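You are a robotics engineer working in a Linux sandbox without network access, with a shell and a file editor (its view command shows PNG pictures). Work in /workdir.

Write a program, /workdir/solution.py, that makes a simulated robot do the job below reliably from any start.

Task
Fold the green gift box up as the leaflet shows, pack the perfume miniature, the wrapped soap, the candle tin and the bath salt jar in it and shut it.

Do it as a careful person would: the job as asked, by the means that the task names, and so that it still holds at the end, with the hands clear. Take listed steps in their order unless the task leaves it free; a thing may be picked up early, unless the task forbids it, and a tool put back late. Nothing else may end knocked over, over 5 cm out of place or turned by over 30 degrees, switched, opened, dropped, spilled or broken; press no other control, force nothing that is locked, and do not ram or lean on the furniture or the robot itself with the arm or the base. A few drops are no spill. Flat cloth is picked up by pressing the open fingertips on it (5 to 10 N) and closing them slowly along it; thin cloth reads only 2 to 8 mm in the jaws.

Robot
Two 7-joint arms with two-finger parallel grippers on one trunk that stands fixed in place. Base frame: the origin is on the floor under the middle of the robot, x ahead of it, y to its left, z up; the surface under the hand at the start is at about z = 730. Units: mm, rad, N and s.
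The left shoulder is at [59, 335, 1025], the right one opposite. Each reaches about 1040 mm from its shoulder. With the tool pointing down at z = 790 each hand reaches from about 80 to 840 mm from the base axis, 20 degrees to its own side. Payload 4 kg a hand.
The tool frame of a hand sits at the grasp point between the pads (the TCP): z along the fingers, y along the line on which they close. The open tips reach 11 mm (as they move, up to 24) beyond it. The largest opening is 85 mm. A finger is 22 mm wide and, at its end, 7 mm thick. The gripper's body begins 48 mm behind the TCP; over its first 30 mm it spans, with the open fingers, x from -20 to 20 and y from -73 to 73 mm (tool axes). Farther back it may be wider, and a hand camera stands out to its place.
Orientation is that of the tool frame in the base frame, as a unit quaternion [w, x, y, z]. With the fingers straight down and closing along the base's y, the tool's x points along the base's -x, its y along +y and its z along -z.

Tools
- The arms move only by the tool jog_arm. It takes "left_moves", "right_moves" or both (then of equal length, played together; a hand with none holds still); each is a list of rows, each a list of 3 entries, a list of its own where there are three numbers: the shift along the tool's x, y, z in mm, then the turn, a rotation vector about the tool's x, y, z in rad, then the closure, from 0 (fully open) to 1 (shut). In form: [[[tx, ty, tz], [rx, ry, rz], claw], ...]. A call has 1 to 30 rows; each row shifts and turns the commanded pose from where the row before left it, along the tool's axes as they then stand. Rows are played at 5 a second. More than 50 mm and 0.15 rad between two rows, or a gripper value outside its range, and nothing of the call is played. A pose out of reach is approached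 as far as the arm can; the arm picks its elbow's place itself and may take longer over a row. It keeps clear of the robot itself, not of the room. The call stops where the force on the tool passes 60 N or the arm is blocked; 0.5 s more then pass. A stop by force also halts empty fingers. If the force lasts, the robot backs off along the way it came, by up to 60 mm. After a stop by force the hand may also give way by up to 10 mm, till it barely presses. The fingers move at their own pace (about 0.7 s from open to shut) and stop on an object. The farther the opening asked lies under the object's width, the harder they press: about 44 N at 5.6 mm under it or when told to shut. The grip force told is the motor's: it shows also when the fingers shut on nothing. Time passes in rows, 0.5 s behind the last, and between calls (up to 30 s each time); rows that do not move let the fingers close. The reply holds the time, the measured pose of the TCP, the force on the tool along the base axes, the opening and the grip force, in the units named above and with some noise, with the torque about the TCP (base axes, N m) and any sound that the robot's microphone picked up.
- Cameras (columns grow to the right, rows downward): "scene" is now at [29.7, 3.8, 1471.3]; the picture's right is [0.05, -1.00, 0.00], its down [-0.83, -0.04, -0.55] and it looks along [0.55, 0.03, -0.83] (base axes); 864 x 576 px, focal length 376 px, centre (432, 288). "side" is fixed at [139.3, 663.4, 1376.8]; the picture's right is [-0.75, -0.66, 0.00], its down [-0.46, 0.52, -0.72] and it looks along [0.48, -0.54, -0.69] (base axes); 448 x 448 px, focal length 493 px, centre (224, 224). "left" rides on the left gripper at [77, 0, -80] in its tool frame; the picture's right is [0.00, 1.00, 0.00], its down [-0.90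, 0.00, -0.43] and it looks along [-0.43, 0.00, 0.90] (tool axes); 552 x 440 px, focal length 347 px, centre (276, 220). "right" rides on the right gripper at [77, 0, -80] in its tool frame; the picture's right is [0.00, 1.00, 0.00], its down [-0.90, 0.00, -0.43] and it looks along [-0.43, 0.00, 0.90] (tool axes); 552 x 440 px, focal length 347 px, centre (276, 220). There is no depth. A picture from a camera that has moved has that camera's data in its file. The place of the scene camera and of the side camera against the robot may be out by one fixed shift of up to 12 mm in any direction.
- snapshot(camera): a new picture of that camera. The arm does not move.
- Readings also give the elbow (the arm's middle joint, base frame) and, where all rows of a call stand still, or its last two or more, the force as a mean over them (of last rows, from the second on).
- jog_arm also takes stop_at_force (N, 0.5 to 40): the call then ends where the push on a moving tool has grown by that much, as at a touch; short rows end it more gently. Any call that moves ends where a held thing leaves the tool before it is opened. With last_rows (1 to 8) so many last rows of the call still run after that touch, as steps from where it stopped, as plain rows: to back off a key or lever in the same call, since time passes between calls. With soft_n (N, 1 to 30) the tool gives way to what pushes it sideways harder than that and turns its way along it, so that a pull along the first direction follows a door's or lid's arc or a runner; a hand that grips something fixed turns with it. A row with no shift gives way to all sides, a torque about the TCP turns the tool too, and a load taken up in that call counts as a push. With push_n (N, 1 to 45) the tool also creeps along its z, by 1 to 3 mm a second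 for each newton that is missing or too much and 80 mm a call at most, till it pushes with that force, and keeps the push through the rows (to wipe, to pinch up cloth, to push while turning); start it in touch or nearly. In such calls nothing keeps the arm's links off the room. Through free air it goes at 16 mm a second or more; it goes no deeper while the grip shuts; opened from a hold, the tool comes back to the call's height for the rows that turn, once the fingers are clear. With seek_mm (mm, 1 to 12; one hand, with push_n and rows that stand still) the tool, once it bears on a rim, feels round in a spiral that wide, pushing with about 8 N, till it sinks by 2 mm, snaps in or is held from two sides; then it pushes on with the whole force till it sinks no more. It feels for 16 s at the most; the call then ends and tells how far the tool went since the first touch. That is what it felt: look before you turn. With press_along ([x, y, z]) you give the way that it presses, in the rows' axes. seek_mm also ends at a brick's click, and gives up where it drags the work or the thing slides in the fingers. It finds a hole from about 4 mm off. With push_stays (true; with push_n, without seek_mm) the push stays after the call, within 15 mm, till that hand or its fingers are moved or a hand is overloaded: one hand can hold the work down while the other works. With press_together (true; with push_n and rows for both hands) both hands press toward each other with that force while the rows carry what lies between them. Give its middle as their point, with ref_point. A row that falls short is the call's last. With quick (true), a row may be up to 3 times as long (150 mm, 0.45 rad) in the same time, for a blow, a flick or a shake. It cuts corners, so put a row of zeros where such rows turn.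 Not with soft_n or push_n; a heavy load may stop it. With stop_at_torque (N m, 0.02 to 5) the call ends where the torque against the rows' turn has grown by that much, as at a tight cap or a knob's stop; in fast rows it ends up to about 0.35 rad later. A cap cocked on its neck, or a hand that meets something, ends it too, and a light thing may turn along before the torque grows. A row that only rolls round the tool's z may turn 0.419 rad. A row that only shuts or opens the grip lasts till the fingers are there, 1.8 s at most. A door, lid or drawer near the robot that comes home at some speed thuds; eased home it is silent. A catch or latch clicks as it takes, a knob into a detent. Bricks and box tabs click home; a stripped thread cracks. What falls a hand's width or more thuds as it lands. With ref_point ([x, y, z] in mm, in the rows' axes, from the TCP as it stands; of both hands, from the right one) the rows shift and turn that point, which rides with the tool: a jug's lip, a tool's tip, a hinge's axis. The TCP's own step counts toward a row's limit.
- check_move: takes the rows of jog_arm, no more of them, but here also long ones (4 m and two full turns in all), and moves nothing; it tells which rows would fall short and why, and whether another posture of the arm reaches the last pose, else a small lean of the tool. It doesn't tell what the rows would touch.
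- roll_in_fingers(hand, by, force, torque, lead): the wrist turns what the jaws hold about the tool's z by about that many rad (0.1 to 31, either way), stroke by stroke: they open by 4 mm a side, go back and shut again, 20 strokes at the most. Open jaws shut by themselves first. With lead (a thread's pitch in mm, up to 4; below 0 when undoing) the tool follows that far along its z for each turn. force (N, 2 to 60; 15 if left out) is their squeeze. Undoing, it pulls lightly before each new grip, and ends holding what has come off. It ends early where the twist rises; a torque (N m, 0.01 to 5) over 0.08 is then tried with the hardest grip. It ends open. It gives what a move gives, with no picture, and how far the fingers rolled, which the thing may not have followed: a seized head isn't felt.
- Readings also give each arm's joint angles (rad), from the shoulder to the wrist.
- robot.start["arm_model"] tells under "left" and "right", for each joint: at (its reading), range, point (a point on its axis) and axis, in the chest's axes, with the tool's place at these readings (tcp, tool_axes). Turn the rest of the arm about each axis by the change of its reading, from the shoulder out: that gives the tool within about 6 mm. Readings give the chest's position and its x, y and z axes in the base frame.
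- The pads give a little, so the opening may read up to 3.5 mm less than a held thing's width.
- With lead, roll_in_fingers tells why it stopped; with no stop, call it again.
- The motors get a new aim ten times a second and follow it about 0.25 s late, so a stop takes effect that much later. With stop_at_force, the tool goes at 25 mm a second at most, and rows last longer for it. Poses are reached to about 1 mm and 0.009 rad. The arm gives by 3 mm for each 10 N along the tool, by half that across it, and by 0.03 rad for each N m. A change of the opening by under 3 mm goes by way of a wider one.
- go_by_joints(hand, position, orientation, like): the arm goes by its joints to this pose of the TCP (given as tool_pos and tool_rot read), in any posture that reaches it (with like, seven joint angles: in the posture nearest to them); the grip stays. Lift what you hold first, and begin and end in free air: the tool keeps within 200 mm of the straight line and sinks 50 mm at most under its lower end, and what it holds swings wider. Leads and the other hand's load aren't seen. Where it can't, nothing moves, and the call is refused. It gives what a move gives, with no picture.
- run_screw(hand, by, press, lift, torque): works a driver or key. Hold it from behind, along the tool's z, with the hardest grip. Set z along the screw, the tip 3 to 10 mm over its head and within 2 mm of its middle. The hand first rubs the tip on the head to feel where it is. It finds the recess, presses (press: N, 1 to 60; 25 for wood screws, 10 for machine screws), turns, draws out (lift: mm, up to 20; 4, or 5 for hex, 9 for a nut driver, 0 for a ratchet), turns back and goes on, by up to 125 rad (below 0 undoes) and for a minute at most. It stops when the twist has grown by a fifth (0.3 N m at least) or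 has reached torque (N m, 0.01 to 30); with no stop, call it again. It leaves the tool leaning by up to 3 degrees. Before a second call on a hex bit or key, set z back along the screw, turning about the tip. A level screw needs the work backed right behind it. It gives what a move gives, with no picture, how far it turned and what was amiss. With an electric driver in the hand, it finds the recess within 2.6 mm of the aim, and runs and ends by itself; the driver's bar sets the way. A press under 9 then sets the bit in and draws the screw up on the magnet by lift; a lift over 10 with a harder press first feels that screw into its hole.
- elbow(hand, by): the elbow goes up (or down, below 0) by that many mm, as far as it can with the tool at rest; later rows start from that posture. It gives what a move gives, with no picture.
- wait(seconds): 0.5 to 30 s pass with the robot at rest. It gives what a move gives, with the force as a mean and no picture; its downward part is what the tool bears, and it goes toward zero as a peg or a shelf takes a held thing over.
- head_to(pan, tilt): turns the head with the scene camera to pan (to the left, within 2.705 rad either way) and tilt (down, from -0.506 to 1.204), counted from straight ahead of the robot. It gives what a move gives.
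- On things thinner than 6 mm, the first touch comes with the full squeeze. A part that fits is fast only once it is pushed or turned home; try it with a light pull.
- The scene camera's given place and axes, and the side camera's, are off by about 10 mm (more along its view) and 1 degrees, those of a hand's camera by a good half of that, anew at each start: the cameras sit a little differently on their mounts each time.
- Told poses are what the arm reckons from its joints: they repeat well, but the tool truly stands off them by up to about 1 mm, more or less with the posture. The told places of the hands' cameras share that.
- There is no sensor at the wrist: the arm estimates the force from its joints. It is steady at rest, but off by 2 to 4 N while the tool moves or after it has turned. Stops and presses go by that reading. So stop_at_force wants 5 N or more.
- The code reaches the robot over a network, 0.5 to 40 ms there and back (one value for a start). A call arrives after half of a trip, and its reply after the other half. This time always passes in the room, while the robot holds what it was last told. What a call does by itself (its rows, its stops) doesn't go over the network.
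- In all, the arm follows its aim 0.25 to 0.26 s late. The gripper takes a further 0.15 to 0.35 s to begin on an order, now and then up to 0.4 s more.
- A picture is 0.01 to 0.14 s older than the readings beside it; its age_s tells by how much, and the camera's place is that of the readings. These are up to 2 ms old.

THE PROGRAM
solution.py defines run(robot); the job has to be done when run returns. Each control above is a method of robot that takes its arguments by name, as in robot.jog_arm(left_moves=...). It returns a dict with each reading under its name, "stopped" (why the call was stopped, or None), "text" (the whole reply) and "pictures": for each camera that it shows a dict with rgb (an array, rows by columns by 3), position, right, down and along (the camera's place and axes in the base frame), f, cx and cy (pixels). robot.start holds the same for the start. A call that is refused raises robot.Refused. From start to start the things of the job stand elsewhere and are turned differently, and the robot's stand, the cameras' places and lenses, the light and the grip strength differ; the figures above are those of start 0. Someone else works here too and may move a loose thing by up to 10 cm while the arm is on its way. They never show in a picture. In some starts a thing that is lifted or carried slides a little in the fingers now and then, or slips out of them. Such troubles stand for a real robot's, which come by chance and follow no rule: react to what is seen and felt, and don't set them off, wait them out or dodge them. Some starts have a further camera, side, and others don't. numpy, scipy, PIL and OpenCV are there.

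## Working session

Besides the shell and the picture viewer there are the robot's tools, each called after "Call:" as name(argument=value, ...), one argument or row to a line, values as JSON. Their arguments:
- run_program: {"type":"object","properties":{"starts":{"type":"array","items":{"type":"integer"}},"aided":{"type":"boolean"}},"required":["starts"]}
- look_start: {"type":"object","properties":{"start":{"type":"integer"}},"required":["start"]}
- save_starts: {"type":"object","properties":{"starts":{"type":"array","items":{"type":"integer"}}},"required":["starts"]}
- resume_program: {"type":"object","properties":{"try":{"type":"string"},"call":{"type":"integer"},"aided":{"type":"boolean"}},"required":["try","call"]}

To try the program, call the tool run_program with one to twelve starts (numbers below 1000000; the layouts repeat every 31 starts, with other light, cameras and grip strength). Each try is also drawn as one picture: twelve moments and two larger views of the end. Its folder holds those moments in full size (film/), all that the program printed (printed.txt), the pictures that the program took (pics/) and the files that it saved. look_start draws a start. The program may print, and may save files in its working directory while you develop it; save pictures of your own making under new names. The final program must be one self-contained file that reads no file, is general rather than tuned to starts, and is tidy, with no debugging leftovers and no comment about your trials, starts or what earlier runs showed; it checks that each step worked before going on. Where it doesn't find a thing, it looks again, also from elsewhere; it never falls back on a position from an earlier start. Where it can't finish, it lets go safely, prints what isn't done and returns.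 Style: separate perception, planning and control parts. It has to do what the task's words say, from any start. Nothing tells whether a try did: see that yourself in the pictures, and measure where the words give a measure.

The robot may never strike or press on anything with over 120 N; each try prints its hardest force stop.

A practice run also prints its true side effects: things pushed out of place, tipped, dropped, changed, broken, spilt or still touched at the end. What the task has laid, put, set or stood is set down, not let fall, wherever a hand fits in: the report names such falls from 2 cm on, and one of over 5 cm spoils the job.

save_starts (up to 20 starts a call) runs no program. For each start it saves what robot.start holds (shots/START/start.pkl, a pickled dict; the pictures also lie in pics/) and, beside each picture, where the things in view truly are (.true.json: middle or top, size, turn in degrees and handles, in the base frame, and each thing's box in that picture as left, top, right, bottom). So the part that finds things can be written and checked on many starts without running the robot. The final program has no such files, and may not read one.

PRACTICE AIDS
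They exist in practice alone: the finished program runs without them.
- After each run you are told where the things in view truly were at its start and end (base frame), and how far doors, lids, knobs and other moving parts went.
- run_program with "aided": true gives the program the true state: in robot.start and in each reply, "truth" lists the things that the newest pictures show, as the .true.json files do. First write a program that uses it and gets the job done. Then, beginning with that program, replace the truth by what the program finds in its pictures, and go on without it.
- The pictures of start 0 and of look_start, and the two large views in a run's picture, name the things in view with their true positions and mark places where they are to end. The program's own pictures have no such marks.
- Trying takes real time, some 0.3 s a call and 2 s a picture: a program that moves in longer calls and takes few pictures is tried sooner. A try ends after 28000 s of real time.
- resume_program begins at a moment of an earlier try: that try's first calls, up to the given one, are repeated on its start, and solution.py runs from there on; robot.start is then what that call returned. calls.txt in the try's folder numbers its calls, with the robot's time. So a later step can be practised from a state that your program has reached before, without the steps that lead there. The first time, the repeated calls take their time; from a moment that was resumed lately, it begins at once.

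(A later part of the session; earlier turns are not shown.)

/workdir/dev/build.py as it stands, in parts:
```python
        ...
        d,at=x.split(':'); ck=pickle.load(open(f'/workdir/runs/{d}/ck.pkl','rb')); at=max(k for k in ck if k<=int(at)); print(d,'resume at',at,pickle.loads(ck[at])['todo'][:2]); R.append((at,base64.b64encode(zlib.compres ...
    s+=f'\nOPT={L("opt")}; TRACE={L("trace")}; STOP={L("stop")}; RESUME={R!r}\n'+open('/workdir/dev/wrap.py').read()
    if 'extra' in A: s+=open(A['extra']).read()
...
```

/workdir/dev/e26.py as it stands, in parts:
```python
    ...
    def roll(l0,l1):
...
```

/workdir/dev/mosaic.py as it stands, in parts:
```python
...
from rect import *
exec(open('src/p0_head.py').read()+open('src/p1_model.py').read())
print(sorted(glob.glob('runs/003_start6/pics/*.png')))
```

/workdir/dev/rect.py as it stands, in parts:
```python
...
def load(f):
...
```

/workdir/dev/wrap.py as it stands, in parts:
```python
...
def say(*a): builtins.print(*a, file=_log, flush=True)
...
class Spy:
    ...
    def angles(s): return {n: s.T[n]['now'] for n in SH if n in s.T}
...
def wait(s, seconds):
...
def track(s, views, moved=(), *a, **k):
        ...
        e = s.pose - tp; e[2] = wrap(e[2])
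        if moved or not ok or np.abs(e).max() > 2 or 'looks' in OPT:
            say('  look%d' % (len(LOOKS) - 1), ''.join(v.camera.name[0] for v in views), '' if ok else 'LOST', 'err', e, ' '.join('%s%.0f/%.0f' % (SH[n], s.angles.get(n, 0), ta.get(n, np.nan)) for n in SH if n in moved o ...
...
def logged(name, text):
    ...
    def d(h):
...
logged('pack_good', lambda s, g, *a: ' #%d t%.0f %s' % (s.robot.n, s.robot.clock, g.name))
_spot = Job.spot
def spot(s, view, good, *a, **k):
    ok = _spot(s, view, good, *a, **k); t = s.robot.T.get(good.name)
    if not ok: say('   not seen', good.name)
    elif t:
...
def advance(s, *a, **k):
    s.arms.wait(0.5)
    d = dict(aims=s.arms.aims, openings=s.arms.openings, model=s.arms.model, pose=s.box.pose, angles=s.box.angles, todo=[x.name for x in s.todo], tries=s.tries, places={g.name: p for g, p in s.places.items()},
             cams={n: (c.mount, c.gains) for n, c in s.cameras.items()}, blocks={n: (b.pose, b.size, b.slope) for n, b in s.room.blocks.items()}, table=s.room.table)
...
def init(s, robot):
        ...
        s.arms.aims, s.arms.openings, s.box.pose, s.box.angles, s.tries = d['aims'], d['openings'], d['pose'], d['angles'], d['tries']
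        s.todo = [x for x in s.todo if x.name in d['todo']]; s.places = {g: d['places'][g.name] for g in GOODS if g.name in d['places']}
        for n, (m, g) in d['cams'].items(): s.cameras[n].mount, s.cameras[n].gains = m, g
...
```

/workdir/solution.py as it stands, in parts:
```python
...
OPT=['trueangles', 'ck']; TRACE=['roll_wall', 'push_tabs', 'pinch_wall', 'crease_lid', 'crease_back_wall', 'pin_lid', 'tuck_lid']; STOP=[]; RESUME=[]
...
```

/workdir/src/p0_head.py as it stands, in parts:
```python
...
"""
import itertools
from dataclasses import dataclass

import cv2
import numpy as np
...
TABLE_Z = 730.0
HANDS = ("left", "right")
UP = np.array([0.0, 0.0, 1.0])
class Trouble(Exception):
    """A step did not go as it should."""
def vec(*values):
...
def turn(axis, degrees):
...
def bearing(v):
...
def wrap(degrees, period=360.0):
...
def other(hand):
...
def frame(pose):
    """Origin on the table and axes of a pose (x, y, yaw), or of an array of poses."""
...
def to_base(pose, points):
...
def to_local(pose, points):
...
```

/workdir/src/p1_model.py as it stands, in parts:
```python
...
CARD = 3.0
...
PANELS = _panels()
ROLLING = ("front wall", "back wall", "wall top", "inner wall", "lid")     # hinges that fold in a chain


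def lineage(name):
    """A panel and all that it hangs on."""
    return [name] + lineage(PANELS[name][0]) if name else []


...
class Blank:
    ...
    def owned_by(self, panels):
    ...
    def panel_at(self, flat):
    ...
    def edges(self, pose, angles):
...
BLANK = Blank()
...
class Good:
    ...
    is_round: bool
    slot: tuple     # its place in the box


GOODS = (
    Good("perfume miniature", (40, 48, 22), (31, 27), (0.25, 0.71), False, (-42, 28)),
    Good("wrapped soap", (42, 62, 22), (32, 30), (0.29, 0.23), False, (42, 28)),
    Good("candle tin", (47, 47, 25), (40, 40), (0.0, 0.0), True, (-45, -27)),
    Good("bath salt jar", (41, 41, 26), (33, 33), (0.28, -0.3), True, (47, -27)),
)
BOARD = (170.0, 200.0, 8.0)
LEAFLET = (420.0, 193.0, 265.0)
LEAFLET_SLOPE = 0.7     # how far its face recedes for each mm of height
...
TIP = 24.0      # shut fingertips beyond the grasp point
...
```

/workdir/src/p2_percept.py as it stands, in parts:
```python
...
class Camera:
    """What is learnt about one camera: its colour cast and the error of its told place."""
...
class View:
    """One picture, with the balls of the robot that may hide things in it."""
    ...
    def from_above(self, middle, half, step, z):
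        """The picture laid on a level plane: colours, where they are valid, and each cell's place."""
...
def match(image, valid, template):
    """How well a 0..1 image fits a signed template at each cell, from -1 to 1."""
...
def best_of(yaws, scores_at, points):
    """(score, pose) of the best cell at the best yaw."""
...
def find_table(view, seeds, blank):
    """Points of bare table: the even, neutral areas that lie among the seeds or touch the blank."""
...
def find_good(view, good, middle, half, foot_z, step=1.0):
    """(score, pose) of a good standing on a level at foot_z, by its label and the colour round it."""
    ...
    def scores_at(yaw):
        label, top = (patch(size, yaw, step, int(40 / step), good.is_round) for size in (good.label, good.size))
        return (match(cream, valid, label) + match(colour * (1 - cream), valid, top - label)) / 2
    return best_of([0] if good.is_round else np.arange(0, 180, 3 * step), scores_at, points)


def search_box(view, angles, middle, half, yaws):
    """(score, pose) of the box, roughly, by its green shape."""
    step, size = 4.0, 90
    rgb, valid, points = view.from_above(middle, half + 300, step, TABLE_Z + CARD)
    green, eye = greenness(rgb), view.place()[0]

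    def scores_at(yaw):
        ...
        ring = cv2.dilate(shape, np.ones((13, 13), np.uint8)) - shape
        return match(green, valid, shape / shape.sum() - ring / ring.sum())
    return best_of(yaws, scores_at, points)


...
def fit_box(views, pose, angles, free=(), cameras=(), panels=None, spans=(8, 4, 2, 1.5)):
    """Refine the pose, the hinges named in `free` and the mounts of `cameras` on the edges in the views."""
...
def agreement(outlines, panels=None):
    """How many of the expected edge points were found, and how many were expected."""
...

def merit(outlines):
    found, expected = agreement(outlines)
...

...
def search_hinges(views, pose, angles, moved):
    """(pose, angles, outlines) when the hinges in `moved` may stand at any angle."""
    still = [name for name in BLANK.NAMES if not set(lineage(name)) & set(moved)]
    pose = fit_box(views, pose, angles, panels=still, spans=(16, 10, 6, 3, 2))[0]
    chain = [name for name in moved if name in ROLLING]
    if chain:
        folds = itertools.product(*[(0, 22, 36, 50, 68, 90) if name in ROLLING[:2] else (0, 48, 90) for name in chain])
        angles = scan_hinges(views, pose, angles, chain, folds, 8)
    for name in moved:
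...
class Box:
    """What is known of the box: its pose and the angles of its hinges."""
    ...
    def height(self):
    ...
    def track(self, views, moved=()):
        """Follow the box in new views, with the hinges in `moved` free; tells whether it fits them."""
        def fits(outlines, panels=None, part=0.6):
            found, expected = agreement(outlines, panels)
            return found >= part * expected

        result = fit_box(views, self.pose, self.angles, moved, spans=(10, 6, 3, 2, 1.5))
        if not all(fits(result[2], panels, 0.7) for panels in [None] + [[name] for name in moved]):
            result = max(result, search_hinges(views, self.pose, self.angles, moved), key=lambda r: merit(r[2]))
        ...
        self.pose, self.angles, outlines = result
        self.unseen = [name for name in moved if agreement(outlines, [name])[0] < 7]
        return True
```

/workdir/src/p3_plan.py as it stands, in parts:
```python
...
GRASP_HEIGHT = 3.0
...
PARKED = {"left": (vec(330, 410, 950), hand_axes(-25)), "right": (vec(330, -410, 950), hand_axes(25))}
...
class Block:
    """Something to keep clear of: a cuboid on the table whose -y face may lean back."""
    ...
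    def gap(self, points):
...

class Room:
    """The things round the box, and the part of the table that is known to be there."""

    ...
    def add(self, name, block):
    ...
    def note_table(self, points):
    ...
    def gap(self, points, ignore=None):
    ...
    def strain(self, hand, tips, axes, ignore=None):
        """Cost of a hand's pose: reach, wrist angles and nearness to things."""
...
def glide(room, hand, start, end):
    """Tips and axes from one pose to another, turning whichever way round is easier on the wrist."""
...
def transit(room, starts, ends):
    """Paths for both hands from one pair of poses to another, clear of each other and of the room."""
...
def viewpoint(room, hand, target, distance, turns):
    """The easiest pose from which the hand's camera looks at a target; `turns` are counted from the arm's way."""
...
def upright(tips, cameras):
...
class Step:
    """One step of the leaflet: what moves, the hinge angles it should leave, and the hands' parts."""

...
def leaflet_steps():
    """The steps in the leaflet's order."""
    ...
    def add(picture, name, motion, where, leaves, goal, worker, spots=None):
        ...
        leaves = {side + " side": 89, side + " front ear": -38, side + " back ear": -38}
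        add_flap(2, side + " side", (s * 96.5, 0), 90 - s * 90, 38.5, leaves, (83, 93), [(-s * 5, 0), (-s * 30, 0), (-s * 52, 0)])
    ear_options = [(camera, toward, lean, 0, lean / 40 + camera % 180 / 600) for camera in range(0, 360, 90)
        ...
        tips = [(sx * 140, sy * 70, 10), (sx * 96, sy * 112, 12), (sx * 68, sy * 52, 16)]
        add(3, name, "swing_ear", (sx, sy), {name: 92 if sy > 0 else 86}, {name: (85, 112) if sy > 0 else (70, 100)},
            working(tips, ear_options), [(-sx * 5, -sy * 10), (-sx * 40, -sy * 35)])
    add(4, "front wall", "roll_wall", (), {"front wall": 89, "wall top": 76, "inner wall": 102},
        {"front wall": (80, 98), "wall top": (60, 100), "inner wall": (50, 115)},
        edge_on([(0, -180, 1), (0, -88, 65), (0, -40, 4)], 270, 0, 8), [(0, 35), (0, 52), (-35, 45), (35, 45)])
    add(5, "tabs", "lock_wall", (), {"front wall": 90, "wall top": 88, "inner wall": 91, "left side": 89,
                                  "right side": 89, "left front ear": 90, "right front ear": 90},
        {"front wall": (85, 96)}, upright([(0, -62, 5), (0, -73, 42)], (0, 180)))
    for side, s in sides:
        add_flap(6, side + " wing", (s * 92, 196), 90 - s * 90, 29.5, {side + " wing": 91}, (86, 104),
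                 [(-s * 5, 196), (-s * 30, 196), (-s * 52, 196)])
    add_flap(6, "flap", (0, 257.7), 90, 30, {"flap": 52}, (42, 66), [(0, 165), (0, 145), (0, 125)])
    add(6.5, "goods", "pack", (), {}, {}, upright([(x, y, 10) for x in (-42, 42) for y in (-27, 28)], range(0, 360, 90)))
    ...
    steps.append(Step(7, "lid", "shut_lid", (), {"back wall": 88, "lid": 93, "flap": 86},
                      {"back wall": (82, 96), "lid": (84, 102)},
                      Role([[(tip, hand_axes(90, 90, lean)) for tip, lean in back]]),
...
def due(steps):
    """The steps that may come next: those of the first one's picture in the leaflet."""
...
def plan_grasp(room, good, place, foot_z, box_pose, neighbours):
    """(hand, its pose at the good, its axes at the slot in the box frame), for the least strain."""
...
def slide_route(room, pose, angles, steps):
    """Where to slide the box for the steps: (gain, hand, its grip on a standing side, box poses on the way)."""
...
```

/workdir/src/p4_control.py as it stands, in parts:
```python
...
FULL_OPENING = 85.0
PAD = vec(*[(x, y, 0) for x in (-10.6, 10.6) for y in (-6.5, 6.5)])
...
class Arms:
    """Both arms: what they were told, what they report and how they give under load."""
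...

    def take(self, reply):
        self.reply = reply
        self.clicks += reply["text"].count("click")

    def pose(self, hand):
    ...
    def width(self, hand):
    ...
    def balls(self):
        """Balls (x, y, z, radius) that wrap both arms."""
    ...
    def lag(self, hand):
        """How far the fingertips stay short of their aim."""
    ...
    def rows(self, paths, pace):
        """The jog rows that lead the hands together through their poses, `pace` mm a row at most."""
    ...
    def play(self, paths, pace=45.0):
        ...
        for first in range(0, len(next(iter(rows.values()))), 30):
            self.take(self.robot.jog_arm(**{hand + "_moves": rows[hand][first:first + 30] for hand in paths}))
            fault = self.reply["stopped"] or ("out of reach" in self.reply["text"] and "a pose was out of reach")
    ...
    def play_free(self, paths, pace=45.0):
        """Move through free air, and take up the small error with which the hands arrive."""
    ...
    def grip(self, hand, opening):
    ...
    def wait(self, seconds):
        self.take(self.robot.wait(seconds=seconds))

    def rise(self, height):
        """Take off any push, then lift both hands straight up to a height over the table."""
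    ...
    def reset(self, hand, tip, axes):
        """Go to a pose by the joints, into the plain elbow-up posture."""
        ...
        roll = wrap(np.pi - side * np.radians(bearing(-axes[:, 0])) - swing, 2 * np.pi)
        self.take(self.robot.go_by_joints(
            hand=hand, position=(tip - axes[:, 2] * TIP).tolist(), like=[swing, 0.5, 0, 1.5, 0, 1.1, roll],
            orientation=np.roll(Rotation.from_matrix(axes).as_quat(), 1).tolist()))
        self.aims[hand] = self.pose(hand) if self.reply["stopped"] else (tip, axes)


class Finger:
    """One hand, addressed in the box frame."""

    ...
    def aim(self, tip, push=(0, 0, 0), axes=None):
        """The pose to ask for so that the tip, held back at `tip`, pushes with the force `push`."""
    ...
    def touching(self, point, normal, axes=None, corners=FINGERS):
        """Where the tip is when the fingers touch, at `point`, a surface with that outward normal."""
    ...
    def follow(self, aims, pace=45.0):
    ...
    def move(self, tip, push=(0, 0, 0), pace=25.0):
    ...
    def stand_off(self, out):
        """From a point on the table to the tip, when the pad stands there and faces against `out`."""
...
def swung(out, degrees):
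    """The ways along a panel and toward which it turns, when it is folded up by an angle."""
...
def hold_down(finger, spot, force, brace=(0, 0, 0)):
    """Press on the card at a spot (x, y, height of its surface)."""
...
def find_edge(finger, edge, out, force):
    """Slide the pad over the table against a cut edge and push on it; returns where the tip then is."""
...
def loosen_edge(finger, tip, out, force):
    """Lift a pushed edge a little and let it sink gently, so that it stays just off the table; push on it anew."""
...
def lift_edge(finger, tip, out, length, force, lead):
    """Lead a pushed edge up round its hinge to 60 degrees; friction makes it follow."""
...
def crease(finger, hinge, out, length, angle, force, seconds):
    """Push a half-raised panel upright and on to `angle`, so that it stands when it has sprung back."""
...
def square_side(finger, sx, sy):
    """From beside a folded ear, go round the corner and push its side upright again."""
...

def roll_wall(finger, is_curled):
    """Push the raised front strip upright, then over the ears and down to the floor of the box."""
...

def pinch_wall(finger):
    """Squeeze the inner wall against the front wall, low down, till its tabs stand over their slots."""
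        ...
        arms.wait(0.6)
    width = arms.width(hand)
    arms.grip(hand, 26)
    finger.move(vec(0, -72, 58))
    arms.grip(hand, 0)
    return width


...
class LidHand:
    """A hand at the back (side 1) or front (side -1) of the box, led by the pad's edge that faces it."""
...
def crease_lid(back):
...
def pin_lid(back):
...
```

View /workdir/v/m.png

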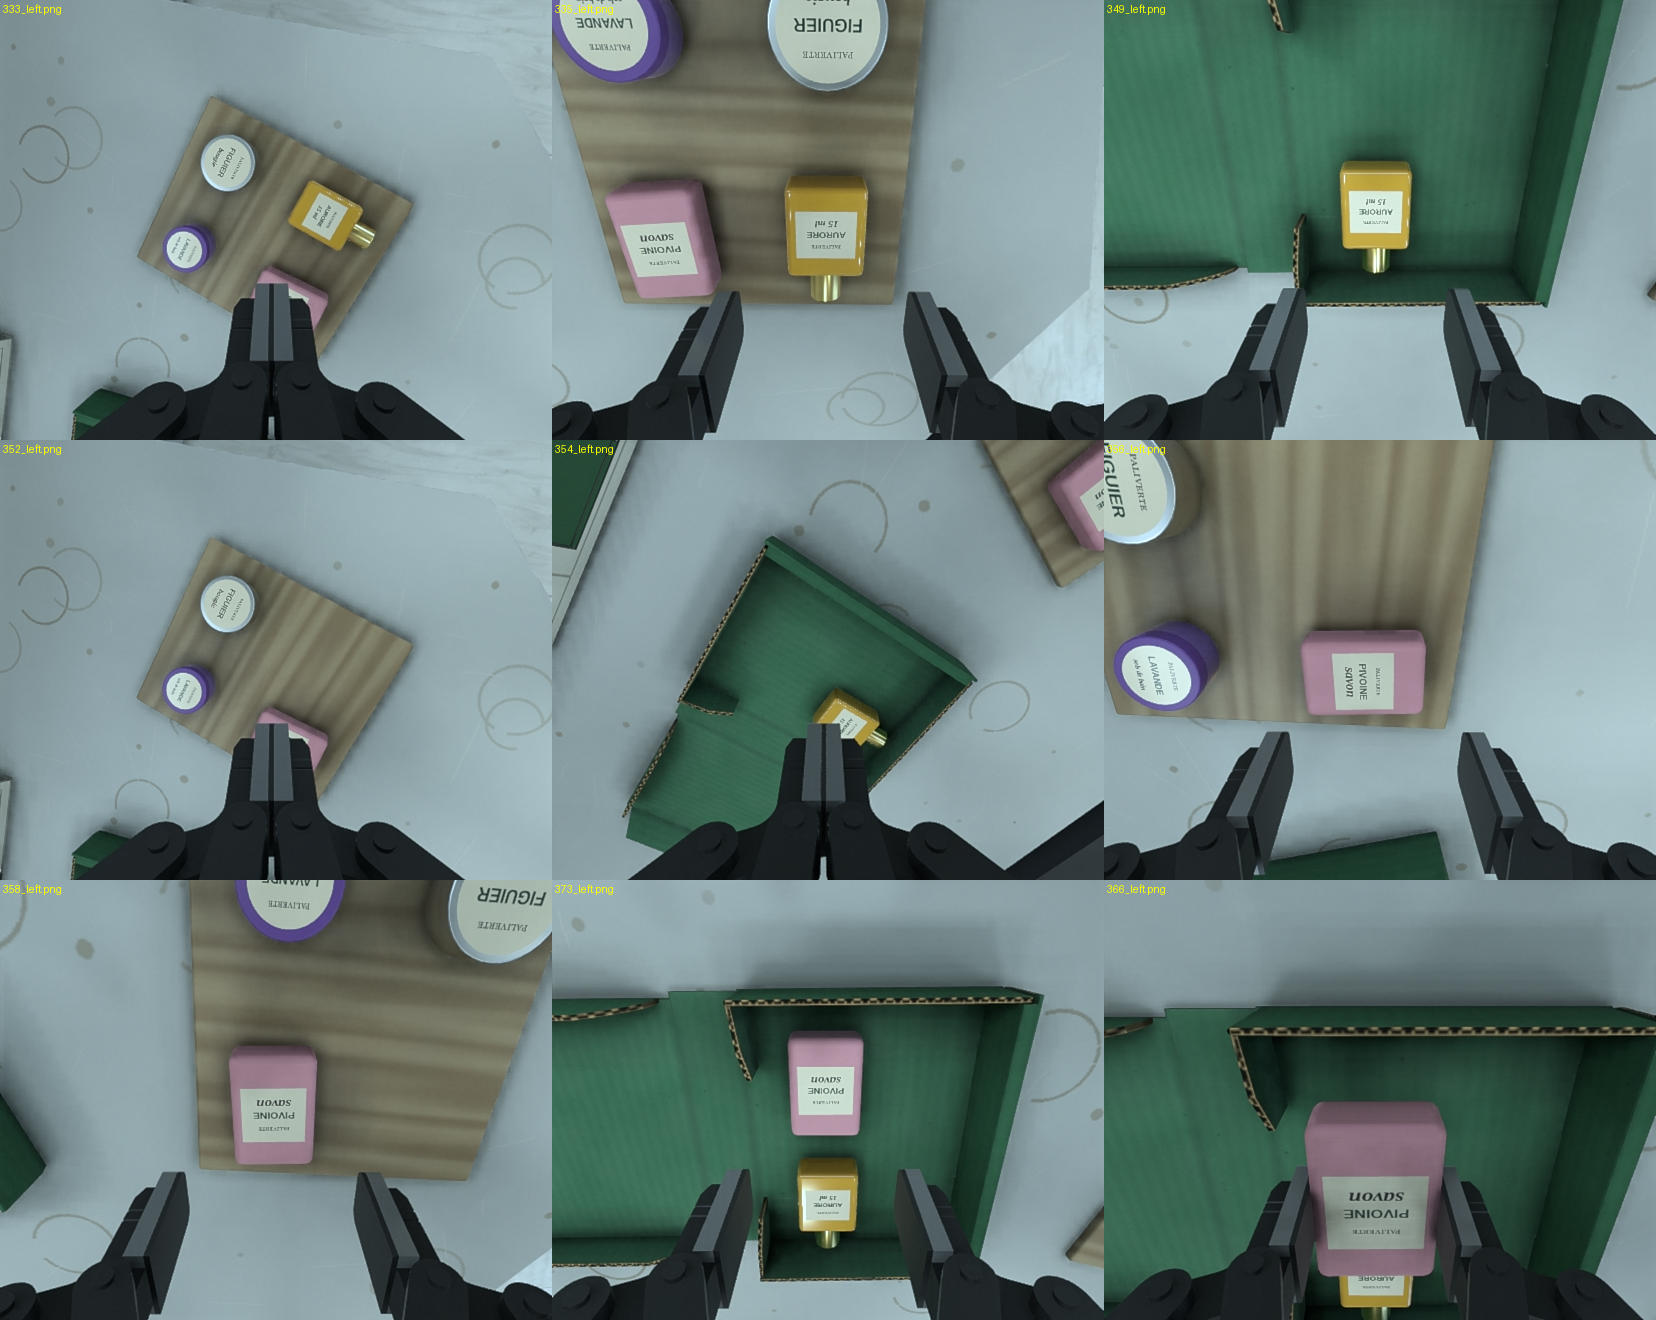

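```bash
cd /workdir && python3 - <<'E'
s=open('src/p2_percept.py').read()
s=s.replace('''        return (match(cream, valid, label) + match(colour * (1 - cream), valid, top - label)) / 2
''','''        hidden = 1 - match(np.ones_like(cream), valid, top)
        return (match(cream, valid, label) + match(colour * (1 - cream), valid, top - label)) / 2 - hidden
''')
s=s.replace('''        self.unseen = [name for name in moved if agreement(outlines, [name])[0] < 7]
''','''        self.unseen = [name for name in moved if agreement(outlines, carried_by([name]))[0] < 7]
''')
s=s.replace('''    still = [name for name in BLANK.NAMES if not set(lineage(name)) & set(moved)]
''','''    still = [name for name in PANELS if name not in carried_by(moved)]
''')
open('src/p2_percept.py','w').write(s)
s=open('src/p1_model.py').read()
s=s.replace('''def lineage(name):
    """A panel and all that it hangs on."""
    return [name] + lineage(PANELS[name][0]) if name else []
''','''def carried_by(names):
    """Some panels, and all that hang on them."""
    names = list(names)
    for name, (parent, *_) in PANELS.items():
        if parent in names and name not in names:
            names.append(name)
    return names
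''')
s=s.replace('''ROLLING = ("front wall", "back wall", "wall top", "inner wall", "lid")     # hinges that fold in a chain
''','''FRONT_STRIP = ("front wall", "wall top", "inner wall")
ROLLING = FRONT_STRIP + ("back wall", "lid")    # hinges that fold in a chain
''')
open('src/p1_model.py','w').write(s)
s=open('src/p2_percept.py').read()
s=s.replace('''        folds = itertools.product(*[(0, 22, 36, 50, 68, 90) if name in ROLLING[:2] else (0, 48, 90) for name in chain])
''','''        folds = itertools.product((0, 12, 24, 36, 50, 68, 90), *[(0, 48, 90)] * (len(chain) - 1))
''')
open('src/p2_percept.py','w').write(s)

s=open('src/p4_control.py').read()
s=s.replace('''    def take(self, reply):
        self.reply = reply
        self.clicks += reply["text"].count("click")
''','''    def call(self, control, **arguments):
        try:
            self.reply = getattr(self.robot, control)(**arguments)
        except self.robot.Refused as refusal:
            self.aims = {hand: self.pose(hand) for hand in HANDS}
            raise Trouble(f"{control} was refused: {refusal}") from refusal
        self.clicks += self.reply["text"].count("click")
''')
s=s.replace('''            self.take(self.robot.jog_arm(**{hand + "_moves": rows[hand][first:first + 30] for hand in paths}))''','''            self.call("jog_arm", **{hand + "_moves": rows[hand][first:first + 30] for hand in paths})''')
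s=s.replace('''        self.take(self.robot.wait(seconds=seconds))''','''        self.call("wait", seconds=seconds)''')
s=s.replace('''        self.take(self.robot.go_by_joints(
            hand=hand, position=(tip - axes[:, 2] * TIP).tolist(), like=[swing, 0.5, 0, 1.5, 0, 1.1, roll],
            orientation=np.roll(Rotation.from_matrix(axes).as_quat(), 1).tolist()))
''','''        self.call("go_by_joints", hand=hand, position=(tip - axes[:, 2] * TIP).tolist(),
                  orientation=np.roll(Rotation.from_matrix(axes).as_quat(), 1).tolist(),
                  like=[swing, 0.5, 0, 1.5, 0, 1.1, roll])
''')
a=s.index('def roll_wall(finger'); b=s.index('def pinch_wall')
s=s[:a]+'''def roll_wall(finger, wall, top, inner):
    """Push the front strip upright from the angles that it has, then over the ears and down to the box's floor."""
    out = vec(0, -1, 0)

    def leading(y, z, push=(0, 0, 0)):
        return finger.aim(vec(0, y, z) + finger.stand_off(out), push)

    def trailing(y, z, push):
        return finger.aim(vec(0, y, z) + finger.stand_off(-out), push)
    if top + inner > 60:
        corners = [out * 78 + swung(out, angle)[0] * 38 for angle in np.linspace(min(wall, 80), 90, 6)]
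        aims = [leading(corners[0][1] - 22, corners[0][2] - 10)] + [leading(y, z - 8, -out * 5) for _, y, z in corners]
        aims += [leading(y, z, -out * 5 - UP * down) for y, z, down in ((-78, 37, 0), (-76, 42, 4), (-72, 45, 10))]
        aims += [trailing(y, z, -out * 4 - UP * 12) for y, z in np.linspace((-74, 45), (-62, 41), 4)]
        aims += [trailing(y, z, -UP * 8) for y, z in np.linspace((-60, 36), (-54, 22), 4)]
    else:
        aims = []
        for angle in np.arange(wall, 56, 8.0):
            along = swung(out, angle + top + inner)[0]
            _, y, z = out * 76.5 + swung(out, angle)[0] * 38 + swung(out, angle + top)[0] * 7 + along * 26
            aims += [leading(y - 20, z)] * (not aims) + [leading(y, z)]
        aims += [leading(y, z) for y, z in ((-108, 68), (-98, 66), (-88, 65), (-78, 64))]
        for angle in np.arange(35, 131, 5.0):
            along, ahead = swung(out, 90 + angle)
            point = vec(0, -76.5, 39.5) + 7 * swung(out, 90 + angle / 2)[0] + along * 28 - ahead * CARD / 2
            aims.append(finger.aim(finger.touching(point, -ahead, corners=PAD), ahead * 6))
    finger.follow(aims + [trailing(-52, z, out * 3 - UP * 4) for z in np.linspace(20, CARD, 7)], 15)


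def push_tabs(finger):
    """Push the inner wall's foot over the floor to its slots, with a drag upward that eases the tabs along."""
    out, low = vec(0, -1, 0), finger.tip()[2] + 0.5
    for force in (10, 16, 20, 23, 25, 25, 25):
        finger.move((0, finger.tip()[1] - 1, low), (out + UP * 0.25) * force, pace=3)
        if finger.tip()[1] < -66:
            raise Trouble("the inner wall has not come down")
    finger.move(finger.tip(), out * 16 - UP * 6, pace=4)
    finger.move(finger.tip() - out * 6, pace=6)


def press_wall(finger):
    """Press on the wall's top, so that the tabs sink into their slots."""
    finger.follow([finger.aim((0, finger.tip()[1], 54)), finger.aim((0, -73, 50))], 25)
    hold_down(finger, (0, -73, 41), 22)


'''+s[b:]
s=s.replace('''    width = arms.width(hand)
    arms.grip(hand, 26)
    finger.move(vec(0, -72, 58))
    arms.grip(hand, 0)
    return width
''','''    arms.grip(hand, 26)
    finger.move(vec(0, -72, 58))
    arms.grip(hand, 0)
''')
open('src/p4_control.py','w').write(s)

s=open('src/p3_plan.py').read()
s=s.replace('''{name: 92 if sy > 0 else 86}, {name: (85, 112) if sy > 0 else (70, 100)},''','''{name: 93 if sy > 0 else 85}, {name: 85 if sy > 0 else 70},''')
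s=s.replace('38.5, leaves, (83, 93), [','38.5, leaves, 83, [')
s=s.replace('''{"front wall": 89, "wall top": 76, "inner wall": 102},
        {"front wall": (80, 98), "wall top": (60, 100), "inner wall": (50, 115)},
''','''dict.fromkeys(FRONT_STRIP, 90), {"front wall": 75},
''')
s=s.replace('''    add(5, "tabs", "lock_wall", (), {"front wall": 90, "wall top": 88, "inner wall": 91, "left side": 89,
                                  "right side": 89, "left front ear": 90, "right front ear": 90},
        {"front wall": (85, 96)}, upright(''','''    add(5, "tabs", "lock_wall", (), dict.fromkeys(FRONT_STRIP, 90), {"front wall": 75}, upright(''')
s=s.replace('''{side + " wing": 91}, (86, 104),''','''{side + " wing": 95}, 87,''')
s=s.replace('''{"flap": 52}, (42, 66), [''','''{"flap": 52}, 42, [''')
s=s.replace('''{"back wall": (82, 96), "lid": (84, 102)},''','''{"back wall": 80, "lid": 82},''')
s=s.replace('''    """One step of the leaflet: what moves, the hinge angles it should leave, and the hands' parts."""''','''    """One step of the leaflet: the hinge angles that it should leave, the least that will do, and the hands' parts."""''')
open('src/p3_plan.py','w').write(s)
E
cat > src/p5_job.py <<'E'
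# ======================================================================================
# The job
# ======================================================================================

HOVER = 105.0
CARRY = 48.0        # height of a carried good's foot over the table
TRIES = 4
TABS = 2


class Job:
    """Goes through the leaflet's steps, and checks each before the next."""

    def __init__(self, robot):
        self.robot, self.arms, self.room, self.box = robot, Arms(robot), Room(), Box()
        self.cameras = {name: Camera(name) for name in ("scene",) + HANDS}
        self.head = tuple(robot.start["head pan, tilt"])
        self.steps = leaflet_steps()
        self.todo, self.step, self.tries = list(self.steps), None, Counter()
        self.places = {}    # where each good was last seen

    # ---- looking

    def view(self, name):
        return View(self.cameras[name], self.robot.snapshot(camera=name)["pictures"][name], self.arms.balls())

    def look(self, names=("scene",) + HANDS, moved=()):
        """Update the box from new pictures; returns how far it was from where it was expected."""
        before = to_base(self.box.pose, Room.BORNE)
        if not self.box.track([self.view(name) for name in names], moved):
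            raise Trouble("the box is not where it was expected")
        return np.linalg.norm(to_base(self.box.pose, Room.BORNE) - before, axis=1).max()

    def inspect(self, panel, moved):
        """Look at a panel from two sides, with the hand that gets there more easily."""
        target = BLANK.edges(self.box.pose, self.box.angles)[BLANK.owned_by([panel])].mean(0)
        distance = max(240, self.hover_height() + 130)
        poses = {hand: [viewpoint(self.room, hand, target, distance, turns) for turns in ([-90, -60, -30], [30, 60, 90])]
                 for hand in HANDS}
        hand = min(HANDS, key=lambda hand: sum(self.room.strain(hand, *pose) for pose in poses[hand]))
        views = []
        for pose in poses[hand]:
            self.travel({hand: pose})
            views += [self.view(hand), self.view("scene")]
        if not self.box.track(views, moved):
            raise Trouble("the box is not where it was expected")

    def seek(self, what, finder, least):
        """(view, pose) of a thing in the scene camera; the head turns if the thing isn't in sight."""
        for number, (pan, tilt) in enumerate([(0, 0), (0.5, 0), (-0.5, 0), (0, -0.3)]):
            if number:
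                self.arms.call("head_to", pan=self.head[0] + pan, tilt=self.head[1] + tilt)
            view = self.view("scene")
            score, pose = finder(view)
            if score > least:
                break
        if number:
            self.arms.call("head_to", pan=self.head[0], tilt=self.head[1])
        if score <= least:
            raise Trouble(f"the {what} cannot be found")
        return view, pose

    def find_box(self):
        """Look for the box all over the table."""
        scene, pose = self.seek("box", lambda view: search_box(view, self.box.angles), 0.3)
        self.box.pose = fit_box([scene], pose, self.box.angles, spans=(15, 8, 4))[0]
        return scene

    def survey(self):
        """Find the blank, learn the cameras' errors from it, and map what stands round it."""
        for hand in HANDS:
            self.arms.reset(hand, *PARKED[hand])
            self.arms.grip(hand, 0)
        self.map_room(self.find_box())
        views = [view for hand in HANDS for view in self.calibrate(hand)]
        self.travel({})
        scene = self.view("scene")
        outlines = fit_box(views + [scene], self.box.pose, {}, cameras=[scene.camera], spans=(40, 25, 15, 8, 4, 3, 2))[2]
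        if not all(fits([outline]) for outline in outlines):
            raise Trouble("the pictures of the blank do not agree")
        self.map_room(scene)

    def calibrate(self, hand):
        """Learn how a hand's camera sits, from three views of the blank."""
        views = []
        for swing in (-110, 0, 110):
            self.travel({hand: viewpoint(self.room, hand, to_base(self.box.pose, (0, 50, 0)), 330, [swing, swing * 0.8])})
            views.append(self.view(hand))
        self.box.pose = fit_box(views, self.box.pose, {}, cameras=[self.cameras[hand]], spans=(30, 20, 12, 8, 4, 2, 1.5))[0]
        return views

    def map_room(self, scene):
        room = Room()
        room.note_table(to_base(self.box.pose, Room.BORNE))
        room.add("board", Block(self.seek("board", find_board, 0.3)[1], BOARD[:2] + (36,)))
        room.add("leaflet", Block(self.seek("leaflet", find_leaflet, 0.3)[1], LEAFLET, LEAFLET_SLOPE))
        room.note_table(find_table(scene, room.table, BLANK.edges(self.box.pose, {})))
        self.room = room

    # ---- moving

    def hover_height(self):
        return max(HOVER, self.box.height() + 30)

    def above(self, tip, axes):
        """The pose in the base frame that hovers over a pose in the box frame."""
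        return to_base(self.box.pose, (*tip[:2], self.hover_height())), frame(self.box.pose)[1] @ axes

    def travel(self, ends):
        """Take the hands to poses over the table; a hand without one parks."""
        self.arms.play_free(transit(self.room, self.arms.aims, {**PARKED, **ends}))

    def approach(self, keys):
        """Hover over the first key poses, and make sure that the box is still there."""
        self.travel({hand: self.above(*poses[0]) for hand, poses in keys.items()})
        if self.look(("scene", *keys)) > 20:
            raise Trouble("the box has been moved")

    def take_stance(self, stance, force, brace=(0, 0, 0)):
        """Bring both hands down and hold the card with one; returns the working and the holding finger."""
        self.approach(stance.keys)
        worker, holder = (Finger(self.arms, hand, self.box) for hand in (stance.worker, other(stance.worker)))
        firsts = {finger: stance.keys[finger.hand][0] for finger in (worker, holder)}
        self.arms.play_free({finger.hand: [finger.aim((*tip[:2], max(tip[2], 18)), axes=axes)]
                             for finger, (tip, axes) in firsts.items()}, 25)
        hold_down(holder, (*firsts[holder][0][:2], CARD), force, brace)
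        seen_from_above = self.box.pose
        shift = self.look()
        if shift > 12:
            raise Trouble("the box has been moved")
        if shift < 6:
            self.box.pose = seen_from_above
        return worker, holder

    def slide_box(self, hand, grip, poses):
        """Pinch a standing side and slide the box through the poses."""
        self.approach({hand: [grip]})
        finger, (tip, axes) = Finger(self.arms, hand, self.box), grip
        self.arms.grip(hand, 32)
        self.arms.play_free({hand: [finger.aim(tip, axes=axes)]}, 15)
        self.arms.grip(hand, 0)
        try:
            self.arms.play({hand: [(to_base(pose, tip), frame(pose)[1] @ axes) for pose in poses]}, 20)
        finally:
            now, now_axes = self.arms.pose(hand)
            yaw = bearing(now_axes[:, 0]) - bearing(axes[:, 0])
            self.box.pose = vec(*(now - frame((0, 0, yaw))[1] @ tip)[:2], yaw)
            self.arms.grip(hand, 32)
        self.arms.rise(HOVER)
        self.arms.grip(hand, 0)
        self.look(("scene", hand))

    # ---- the steps

    def raise_flap(self, step, stance):
        out, length = step.where
        hinge = (stance.keys[stance.worker][0][0] - out * (length + 22)) * [1, 1, 0]
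        worker, _ = self.take_stance(stance, 34, out * 5)
        standing = self.box.angles.get(step.name, 0)
        if standing < 22:
            force = 18 if step.name == "flap" else 16
            lift_edge(worker, find_edge(worker, hinge + out * length, out, force), out, length, force, 7)
        angle, force, seconds = (100, 6, 1) if step.name == "flap" else (157, 14, 2.5)
        again = self.tries[step.name] * (standing > step.goal[step.name] - 15)
        crease(worker, hinge, out, length, angle + min(4 * again, 9), force, seconds * (1 + again))

    def swing_ear(self, step, stance):
        worker, _ = self.take_stance(stance, 22)
        angle, force, seconds = (160, 5, 4) if step.where[1] > 0 else (155, 3, 1.5)
        swing_ear(worker, *step.where, angle, force, seconds * (1 + self.tries[step.name]))
        square_side(worker, *step.where)

    def roll_wall(self, step, stance):
        out, folds = vec(0, -1, 0), [self.box.angles.get(name, 0) for name in FRONT_STRIP]
        worker, holder = self.take_stance(stance, 30, out * 3)
        self.arms.clicks = 0
        if sum(folds) < 25:
            tip = find_edge(worker, out * 158, out, 10)
            loosen_edge(worker, tip, out, 10)
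            lift_edge(worker, tip, out, 81.5, 9, 1)
            folds = 60, 0, 0
        roll_wall(worker, *folds)
        holder.move(holder.tip(), vec(0, 11, -38), pace=5)
        push_tabs(worker)
        press_wall(worker)

    def lock_wall(self, step, stance):
        self.approach(stance.keys)
        finger = Finger(self.arms, stance.worker, self.box)
        pinch_wall(finger)
        press_wall(finger)
        if self.arms.clicks < TABS:
            raise Trouble("the tabs have not clicked home")

    def shut_lid(self, step, stance):
        worker, holder = self.take_stance(stance, 32)
        back, front = LidHand(worker, 1), LidHand(holder, -1)
        crease_lid(back)
        holder.move(holder.tip() + UP, pace=8)
        holder.move(holder.tip() + UP * 55)
        crease_back_wall(back, front)
        pin_lid(back)
        tuck_lid(back, front)

    def pack(self, step, stance):
        for good in GOODS:
            if not self.is_packed(good):
                self.pack_good(good, stance.worker)
        self.survey_goods(stance.worker, self.box.pose, [-30, 0, 30])
        missing = [good.name for good in GOODS if not self.is_packed(good)]
        if missing:
            raise Trouble("not in its place: " + ", ".join(missing))

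    # ---- the goods

    def level_at(self, place):
        """Height of what a good stands on at a place."""
        point = vec(*place[:2], TABLE_Z + 1)
        if self.room.blocks["board"].gap(point) < 0:
            return TABLE_Z + BOARD[2]
        panel = BLANK.panel_at(to_local(self.box.pose, point[None]))[0]
        return TABLE_Z + CARD * (panel >= 0 and abs(self.box.angles.get(BLANK.NAMES[panel], 0)) < 10)

    def spot(self, view, good, middle, half):
        """Note where a view shows a good near a place; tells whether it does."""
        score, place = find_good(view, good, middle, half, self.level_at(middle), 2.0)
        score, place = find_good(view, good, place, 8, self.level_at(place))
        if score > 0.35:
            self.places[good] = place
        return score > 0.35

    def survey_goods(self, hand, middle, turns):
        """Look down on a place, and note or forget the goods there; returns those that are seen."""
        self.arms.openings[hand] = FULL_OPENING
        self.travel({hand: viewpoint(self.room, hand, vec(*middle[:2], TABLE_Z), 300, turns)})
        view = self.view(hand)
        self.arms.openings[hand] = 0.0
        self.places = {good: place for good, place in self.places.items() if np.linalg.norm((place - middle)[:2]) > 90}
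        return [good for good in GOODS if self.spot(view, good, middle, 190)]

    def search_good(self, good, hand):
        middles = [self.places[good]] if good in self.places else []
        board, box = self.room.blocks["board"].pose, self.box.pose
        for turns, middle in itertools.product(([-30, 0, 30], [-110, -80, 80, 110]), middles + [board, box, (board + box) / 2]):
            if good in self.survey_goods(hand, middle, turns):
                return
        raise Trouble(f"the {good.name} cannot be found")

    def is_packed(self, good):
        return good in self.places and np.abs(to_local(self.box.pose, (*self.places[good][:2], 0))[:2] - good.slot).max() < 10

    def pick(self, good, hand):
        """Take a good in the hand that suits; returns that hand and its axes at the slot."""
        arms = self.arms
        if good not in self.places:
            self.search_good(good, hand)
        for _ in range(3):
            neighbours = walls(self.box.pose) + [Block(place, another.outline) for another, place in self.places.items()
                                                 if another is not good]
            planned = self.places[good]
            hand, (tip, axes), put = plan_grasp(self.room, good, planned, self.level_at(planned), self.box.pose, neighbours)
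            arms.openings[hand] = good.size[0] + 18
            self.travel({hand: (tip + UP * 70, axes)})
            if not self.spot(self.view(hand), good, planned, 25):
                self.search_good(good, hand)
            elif np.linalg.norm((self.places[good] - planned)[:2]) < 10 and abs(wrap(self.places[good][2] - planned[2], 180)) < 15:
                break
        else:
            raise Trouble(f"the {good.name} is not seen the same twice")
        place = self.places[good]
        tip, axes = vec(*place[:2], tip[2]), turn(UP, wrap(place[2] - planned[2], 180)) @ axes
        arms.play_free({hand: [(tip + UP * 32, axes), (tip + UP * 14, axes)]}, 12)
        arms.play_free({hand: [(tip, axes)]}, 6)
        arms.grip(hand, 0)
        self.holder = hand
        if abs(arms.width(hand) - good.size[0] + 1.5) > 5:
            raise Trouble(f"the {good.name} is not in the fingers")
        return hand, put

    def pack_good(self, good, hand):
        hand, put = self.pick(good, hand)
        arms, finger = self.arms, Finger(self.arms, hand, self.box)
        tip, axes = arms.aims[hand]
        lifted, over_slot = (vec(*tip[:2], TABLE_Z + CARRY + GRASP_HEIGHT), axes), (*good.slot, CARRY + GRASP_HEIGHT)
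        poses, count = glide(self.room, hand, lifted, finger.aim(over_slot, axes=put))
        try:
            arms.play({hand: [lifted]}, 12)
            arms.play_free({hand: list(zip(*poses(count)))}, 30)
            self.look(("scene", hand))
            arms.play_free({hand: [finger.aim(over_slot, axes=put)]}, 20)
            finger.move((*good.slot, 24), pace=8)
            if arms.lag(hand)[2] < -5:
                raise Trouble(f"the {good.name} met something over its place")
            finger.move((*good.slot, CARD + GRASP_HEIGHT), -UP * 2, pace=5)
            finger.move(finger.tip())
        finally:
            self.places[good] = vec(*arms.pose(hand)[0][:2], 0)
        arms.grip(hand, good.size[0] + 10)
        arms.rise(HOVER)
        if not self.spot(self.view(hand), good, self.places[good], 25) or not self.is_packed(good):
            raise Trouble(f"the {good.name} is not in its place")
        arms.openings[hand] = 0.0

    # ---- the order of things

    def choose(self):
        """The next step and the stance for it, after sliding the box to a better place if need be."""
        def easiest():
            return min(((step, step.stance(self.room, self.box.pose)) for step in due(self.todo)),
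                       key=lambda choice: choice[1].cost)
        step, stance = easiest()
        if stance.cost > 1.4:
            gain, *route = slide_route(self.room, self.box.pose, self.box.angles, self.todo)
            if gain > 0.7:
                self.slide_box(*route)
                step, stance = easiest()
        return step, stance

    def unmet(self, step):
        """The panels that a step leaves too low."""
        return [name for name, least in step.goal.items() if self.box.angles.get(name, 0) < least]

    def advance(self):
        self.step = None
        step, stance = self.choose()
        self.step = step
        getattr(self, step.motion)(step, stance)
        self.box.angles.update(step.leaves)
        self.arms.rise(self.hover_height())
        self.look(("scene", *stance.keys), step.leaves)
        for panel in self.unmet(step) + [name for name in step.goal if name in self.box.unseen]:
            self.inspect(panel, step.leaves)
            break
        for panel in self.unmet(step):
            raise Trouble(f"the {panel} stands at only {self.box.angles[panel]:.0f} degrees")
        self.todo = [s for s in self.todo if s is not step and not (s.name == "tabs" and self.arms.clicks >= TABS)]

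    def let_go(self):
        """Set down what is held, take off any push and lift both hands clear."""
        arms = self.arms
        for hand in HANDS:
            if arms.openings[hand] == 0 and arms.width(hand) > 15:
                set_down(arms, hand)
        arms.rise(HOVER + 110 * (self.step is self.steps[-1]))
        arms.wait(0.5)
        arms.aims = {hand: arms.pose(hand) for hand in HANDS}
        arms.openings = dict.fromkeys(HANDS, 0.0)

    def take_stock(self):
        """See how the box stands after a step has gone wrong, and put back on the list what has come undone."""
        moved = self.step.leaves if self.step else {}
        if not self.box.track([self.view(name) for name in self.cameras], moved):
            self.travel({})
            self.find_box()
            self.inspect(next(iter(moved), "floor"), moved)
        self.todo = [step for step in self.steps if step in self.todo or self.unmet(step)]

    def run(self):
        surveyed, settled = False, True
        while self.todo:
            try:
                if not settled:
                    self.let_go()
                    if surveyed:
                        self.take_stock()
                if not surveyed:
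                    self.survey()
                surveyed = settled = True
                self.advance()
            except Trouble as trouble:
                name, settled = self.step.name if self.step else None, False
                self.tries[name] += 1
                if self.tries[name] >= TRIES * (2 if name == "goods" else 1):
                    print(f"Giving up: {trouble}. Not done:", ", ".join(step.name for step in self.todo))
                    break
        with suppress(Trouble):
            if not settled:
                self.let_go()
            self.travel({})


def run(robot):
    Job(robot).run()
E
python3 - <<'E'
import os
os.chdir('/workdir')
s=open('src/p5_job.py').read()
s=s.replace('''        self.holder = hand
''','')
open('src/p5_job.py','w').write(s)
s=open('src/p0_head.py').read()
s=s.replace('''import itertools
from dataclasses''','''import itertools
from collections import Counter
from contextlib import suppress
from dataclasses''')
open('src/p0_head.py','w').write(s)
s=open('src/p2_percept.py').read()
s=s.replace('''def search_box(view, angles, middle, half, yaws):
    """(score, pose) of the box, roughly, by its green shape."""
    step, size = 4.0, 90
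    rgb, valid, points = view.from_above(middle, half + 300, step, TABLE_Z + CARD)
''','''def search_box(view, angles):
    """(score, pose) of the box, roughly, by its green shape."""
    step, size, middle = 4.0, 90, vec(550, 80)
    rgb, valid, points = view.from_above(middle, 650, step, TABLE_Z + CARD)
''')
s=s.replace('''        return match(green, valid, shape / shape.sum() - ring / ring.sum())
    return best_of(yaws, scores_at, points)''','''        return match(green, valid, shape / shape.sum() - ring / ring.sum())
    return best_of(np.arange(-180, 180, 5), scores_at, points)''')
s=s.replace('''def merit(outlines):''','''def fits(outlines, panels=None, part=0.6):
    found, expected = agreement(outlines, panels)
    return found >= part * expected


def merit(outlines):''')
s=s.replace('''        def fits(outlines, panels=None, part=0.6):
            found, expected = agreement(outlines, panels)
            return found >= part * expected

''','')
open('src/p2_percept.py','w').write(s)
s=open('src/p1_model.py').read()
s=s.replace('''    slot: tuple     # its place in the box
''','''    slot: tuple     # its place in the box
    cap: float = 0  # how far a cap stands out at one end

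    @property
    def outline(self):
        """Size of the space to keep the fingers out of."""
        return self.size[0], self.size[1] + 2 * self.cap, 40
''')
s=s.replace('False, (-42, 28)),','False, (-42, 28), 19),')
open('src/p1_model.py','w').write(s)
s=open('src/p3_plan.py').read()
s=s.replace('''class Room:
''','''def walls(pose):
    """The standing walls of the open box."""
    return [Block(vec(*to_base(pose, (x, y, 0))[:2], pose[2]), (*size, 41)) for x, y, size in (
        (0, -73, (196, 10)), (-96.5, 0, (3, 150)), (96.5, 0, (3, 150)), (-72, 72, (48, 5)), (72, 72, (48, 5)))]


class Room:
''')
open('src/p3_plan.py','w').write(s)
s=open('src/p4_control.py').read()
s=s.replace('''class Finger:
''','''def set_down(arms, hand):
    """Lower what a hand holds till it is borne, and open the fingers."""
    tip, axes = arms.pose(hand)
    arms.aims[hand] = tip, axes
    for z in np.arange(tip[2], TABLE_Z - 4, -5.0):
        arms.play({hand: [(vec(*tip[:2], z), axes)]})
        if arms.lag(hand)[2] < -2.5:
            break
    arms.grip(hand, arms.width(hand) + 14)


class Finger:
''')
open('src/p4_control.py','w').write(s)
s=open('dev/wrap.py').read()
s=s.replace("s.todo = [x for x in s.todo if x.name in d['todo']];","s.todo = [x for x in s.todo if x.name in d['todo']]; s.tries = Counter(s.tries); s.arms.clicks = d.get('clicks', 0);")
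s=s.replace("d = dict(aims=s.arms.aims,","d = dict(clicks=s.arms.clicks, aims=s.arms.aims,")
s=s.replace('''_spot = Job.spot''','''logged('inspect', lambda s, p, *a: ' #%d inspect %s' % (s.robot.n, p))
logged('find_box', lambda s: s.box.pose is not None and ' #%d find_box' % s.robot.n)
SCORES = []
def scored(name):
    f = globals()[name]
    def g(*a, **k):
        r = f(*a, **k); SCORES.append('%s %.2f' % (name[name.index('_') + 1:], r[0])); return r
    globals()[name] = g
for _n in ('search_box', 'find_board', 'find_leaflet'): scored(_n)
_survey = Job.survey
def survey(s):
    try: _survey(s)
    finally:
        T = s.robot.T; err = lambda n, key, per: [np.append(s.room.blocks[n].pose[:2] - t['centre'][:2], wrap(s.room.blocks[n].pose[2] - t['yaw'], per)).round().astype(int).tolist() for k, t in T.items() if key in k and n in s.room.blocks][:1]
        say('survey', ' '.join(SCORES), err('board', 'board', 180), err('leaflet', 'leaflet', 360))
Job.survey = survey
def print(*a): say('PRINT', *a); builtins.print(*a)
_spot = Job.spot''')
s=s.replace("    if not ok: say('   not seen', good.name)","    if not ok and 'goods' in OPT: say('   not seen', good.name)\n    elif not ok: pass")
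s=s.replace("if moved or not ok or np.abs(e).max() > 2 or 'looks' in OPT:","if moved or not ok or np.abs(e).max() > 3.5 or 'looks' in OPT:")
open('dev/wrap.py','w').write(s)
E
python3 -c "
import pickle; s=pickle.load(open('shots/0/start.pkl','rb')); print([k for k in s]); print(s['head pan, tilt'])"; python3 dev/build.py opt=ck trace=roll_wall,push_tabs,press_wall resume=057_start12:207,049_start1:182,057_start7:204 stop=left_wing
```

```text
['stopped', 'text', 'clock', 'left_tool_pos', 'left_tool_rot', 'left_force', 'left_wrist_torque', 'left_grip_width', 'left_grip_force', 'left_joint angles', 'left_elbow', 'right_tool_pos', 'right_tool_rot', 'right_force', 'right_wrist_torque', 'right_grip_width', 'right_grip_force', 'right_joint angles', 'right_elbow', 'chest position', 'chest axes', 'head pan, tilt', 'pictures', 'arm_model']
[0.045, 0.983]
057_start12 resume at 207 ['front wall', 'tabs']
049_start1 resume at 182 ['front wall', 'tabs']
057_start7 resume at 204 ['front wall', 'tabs']
```

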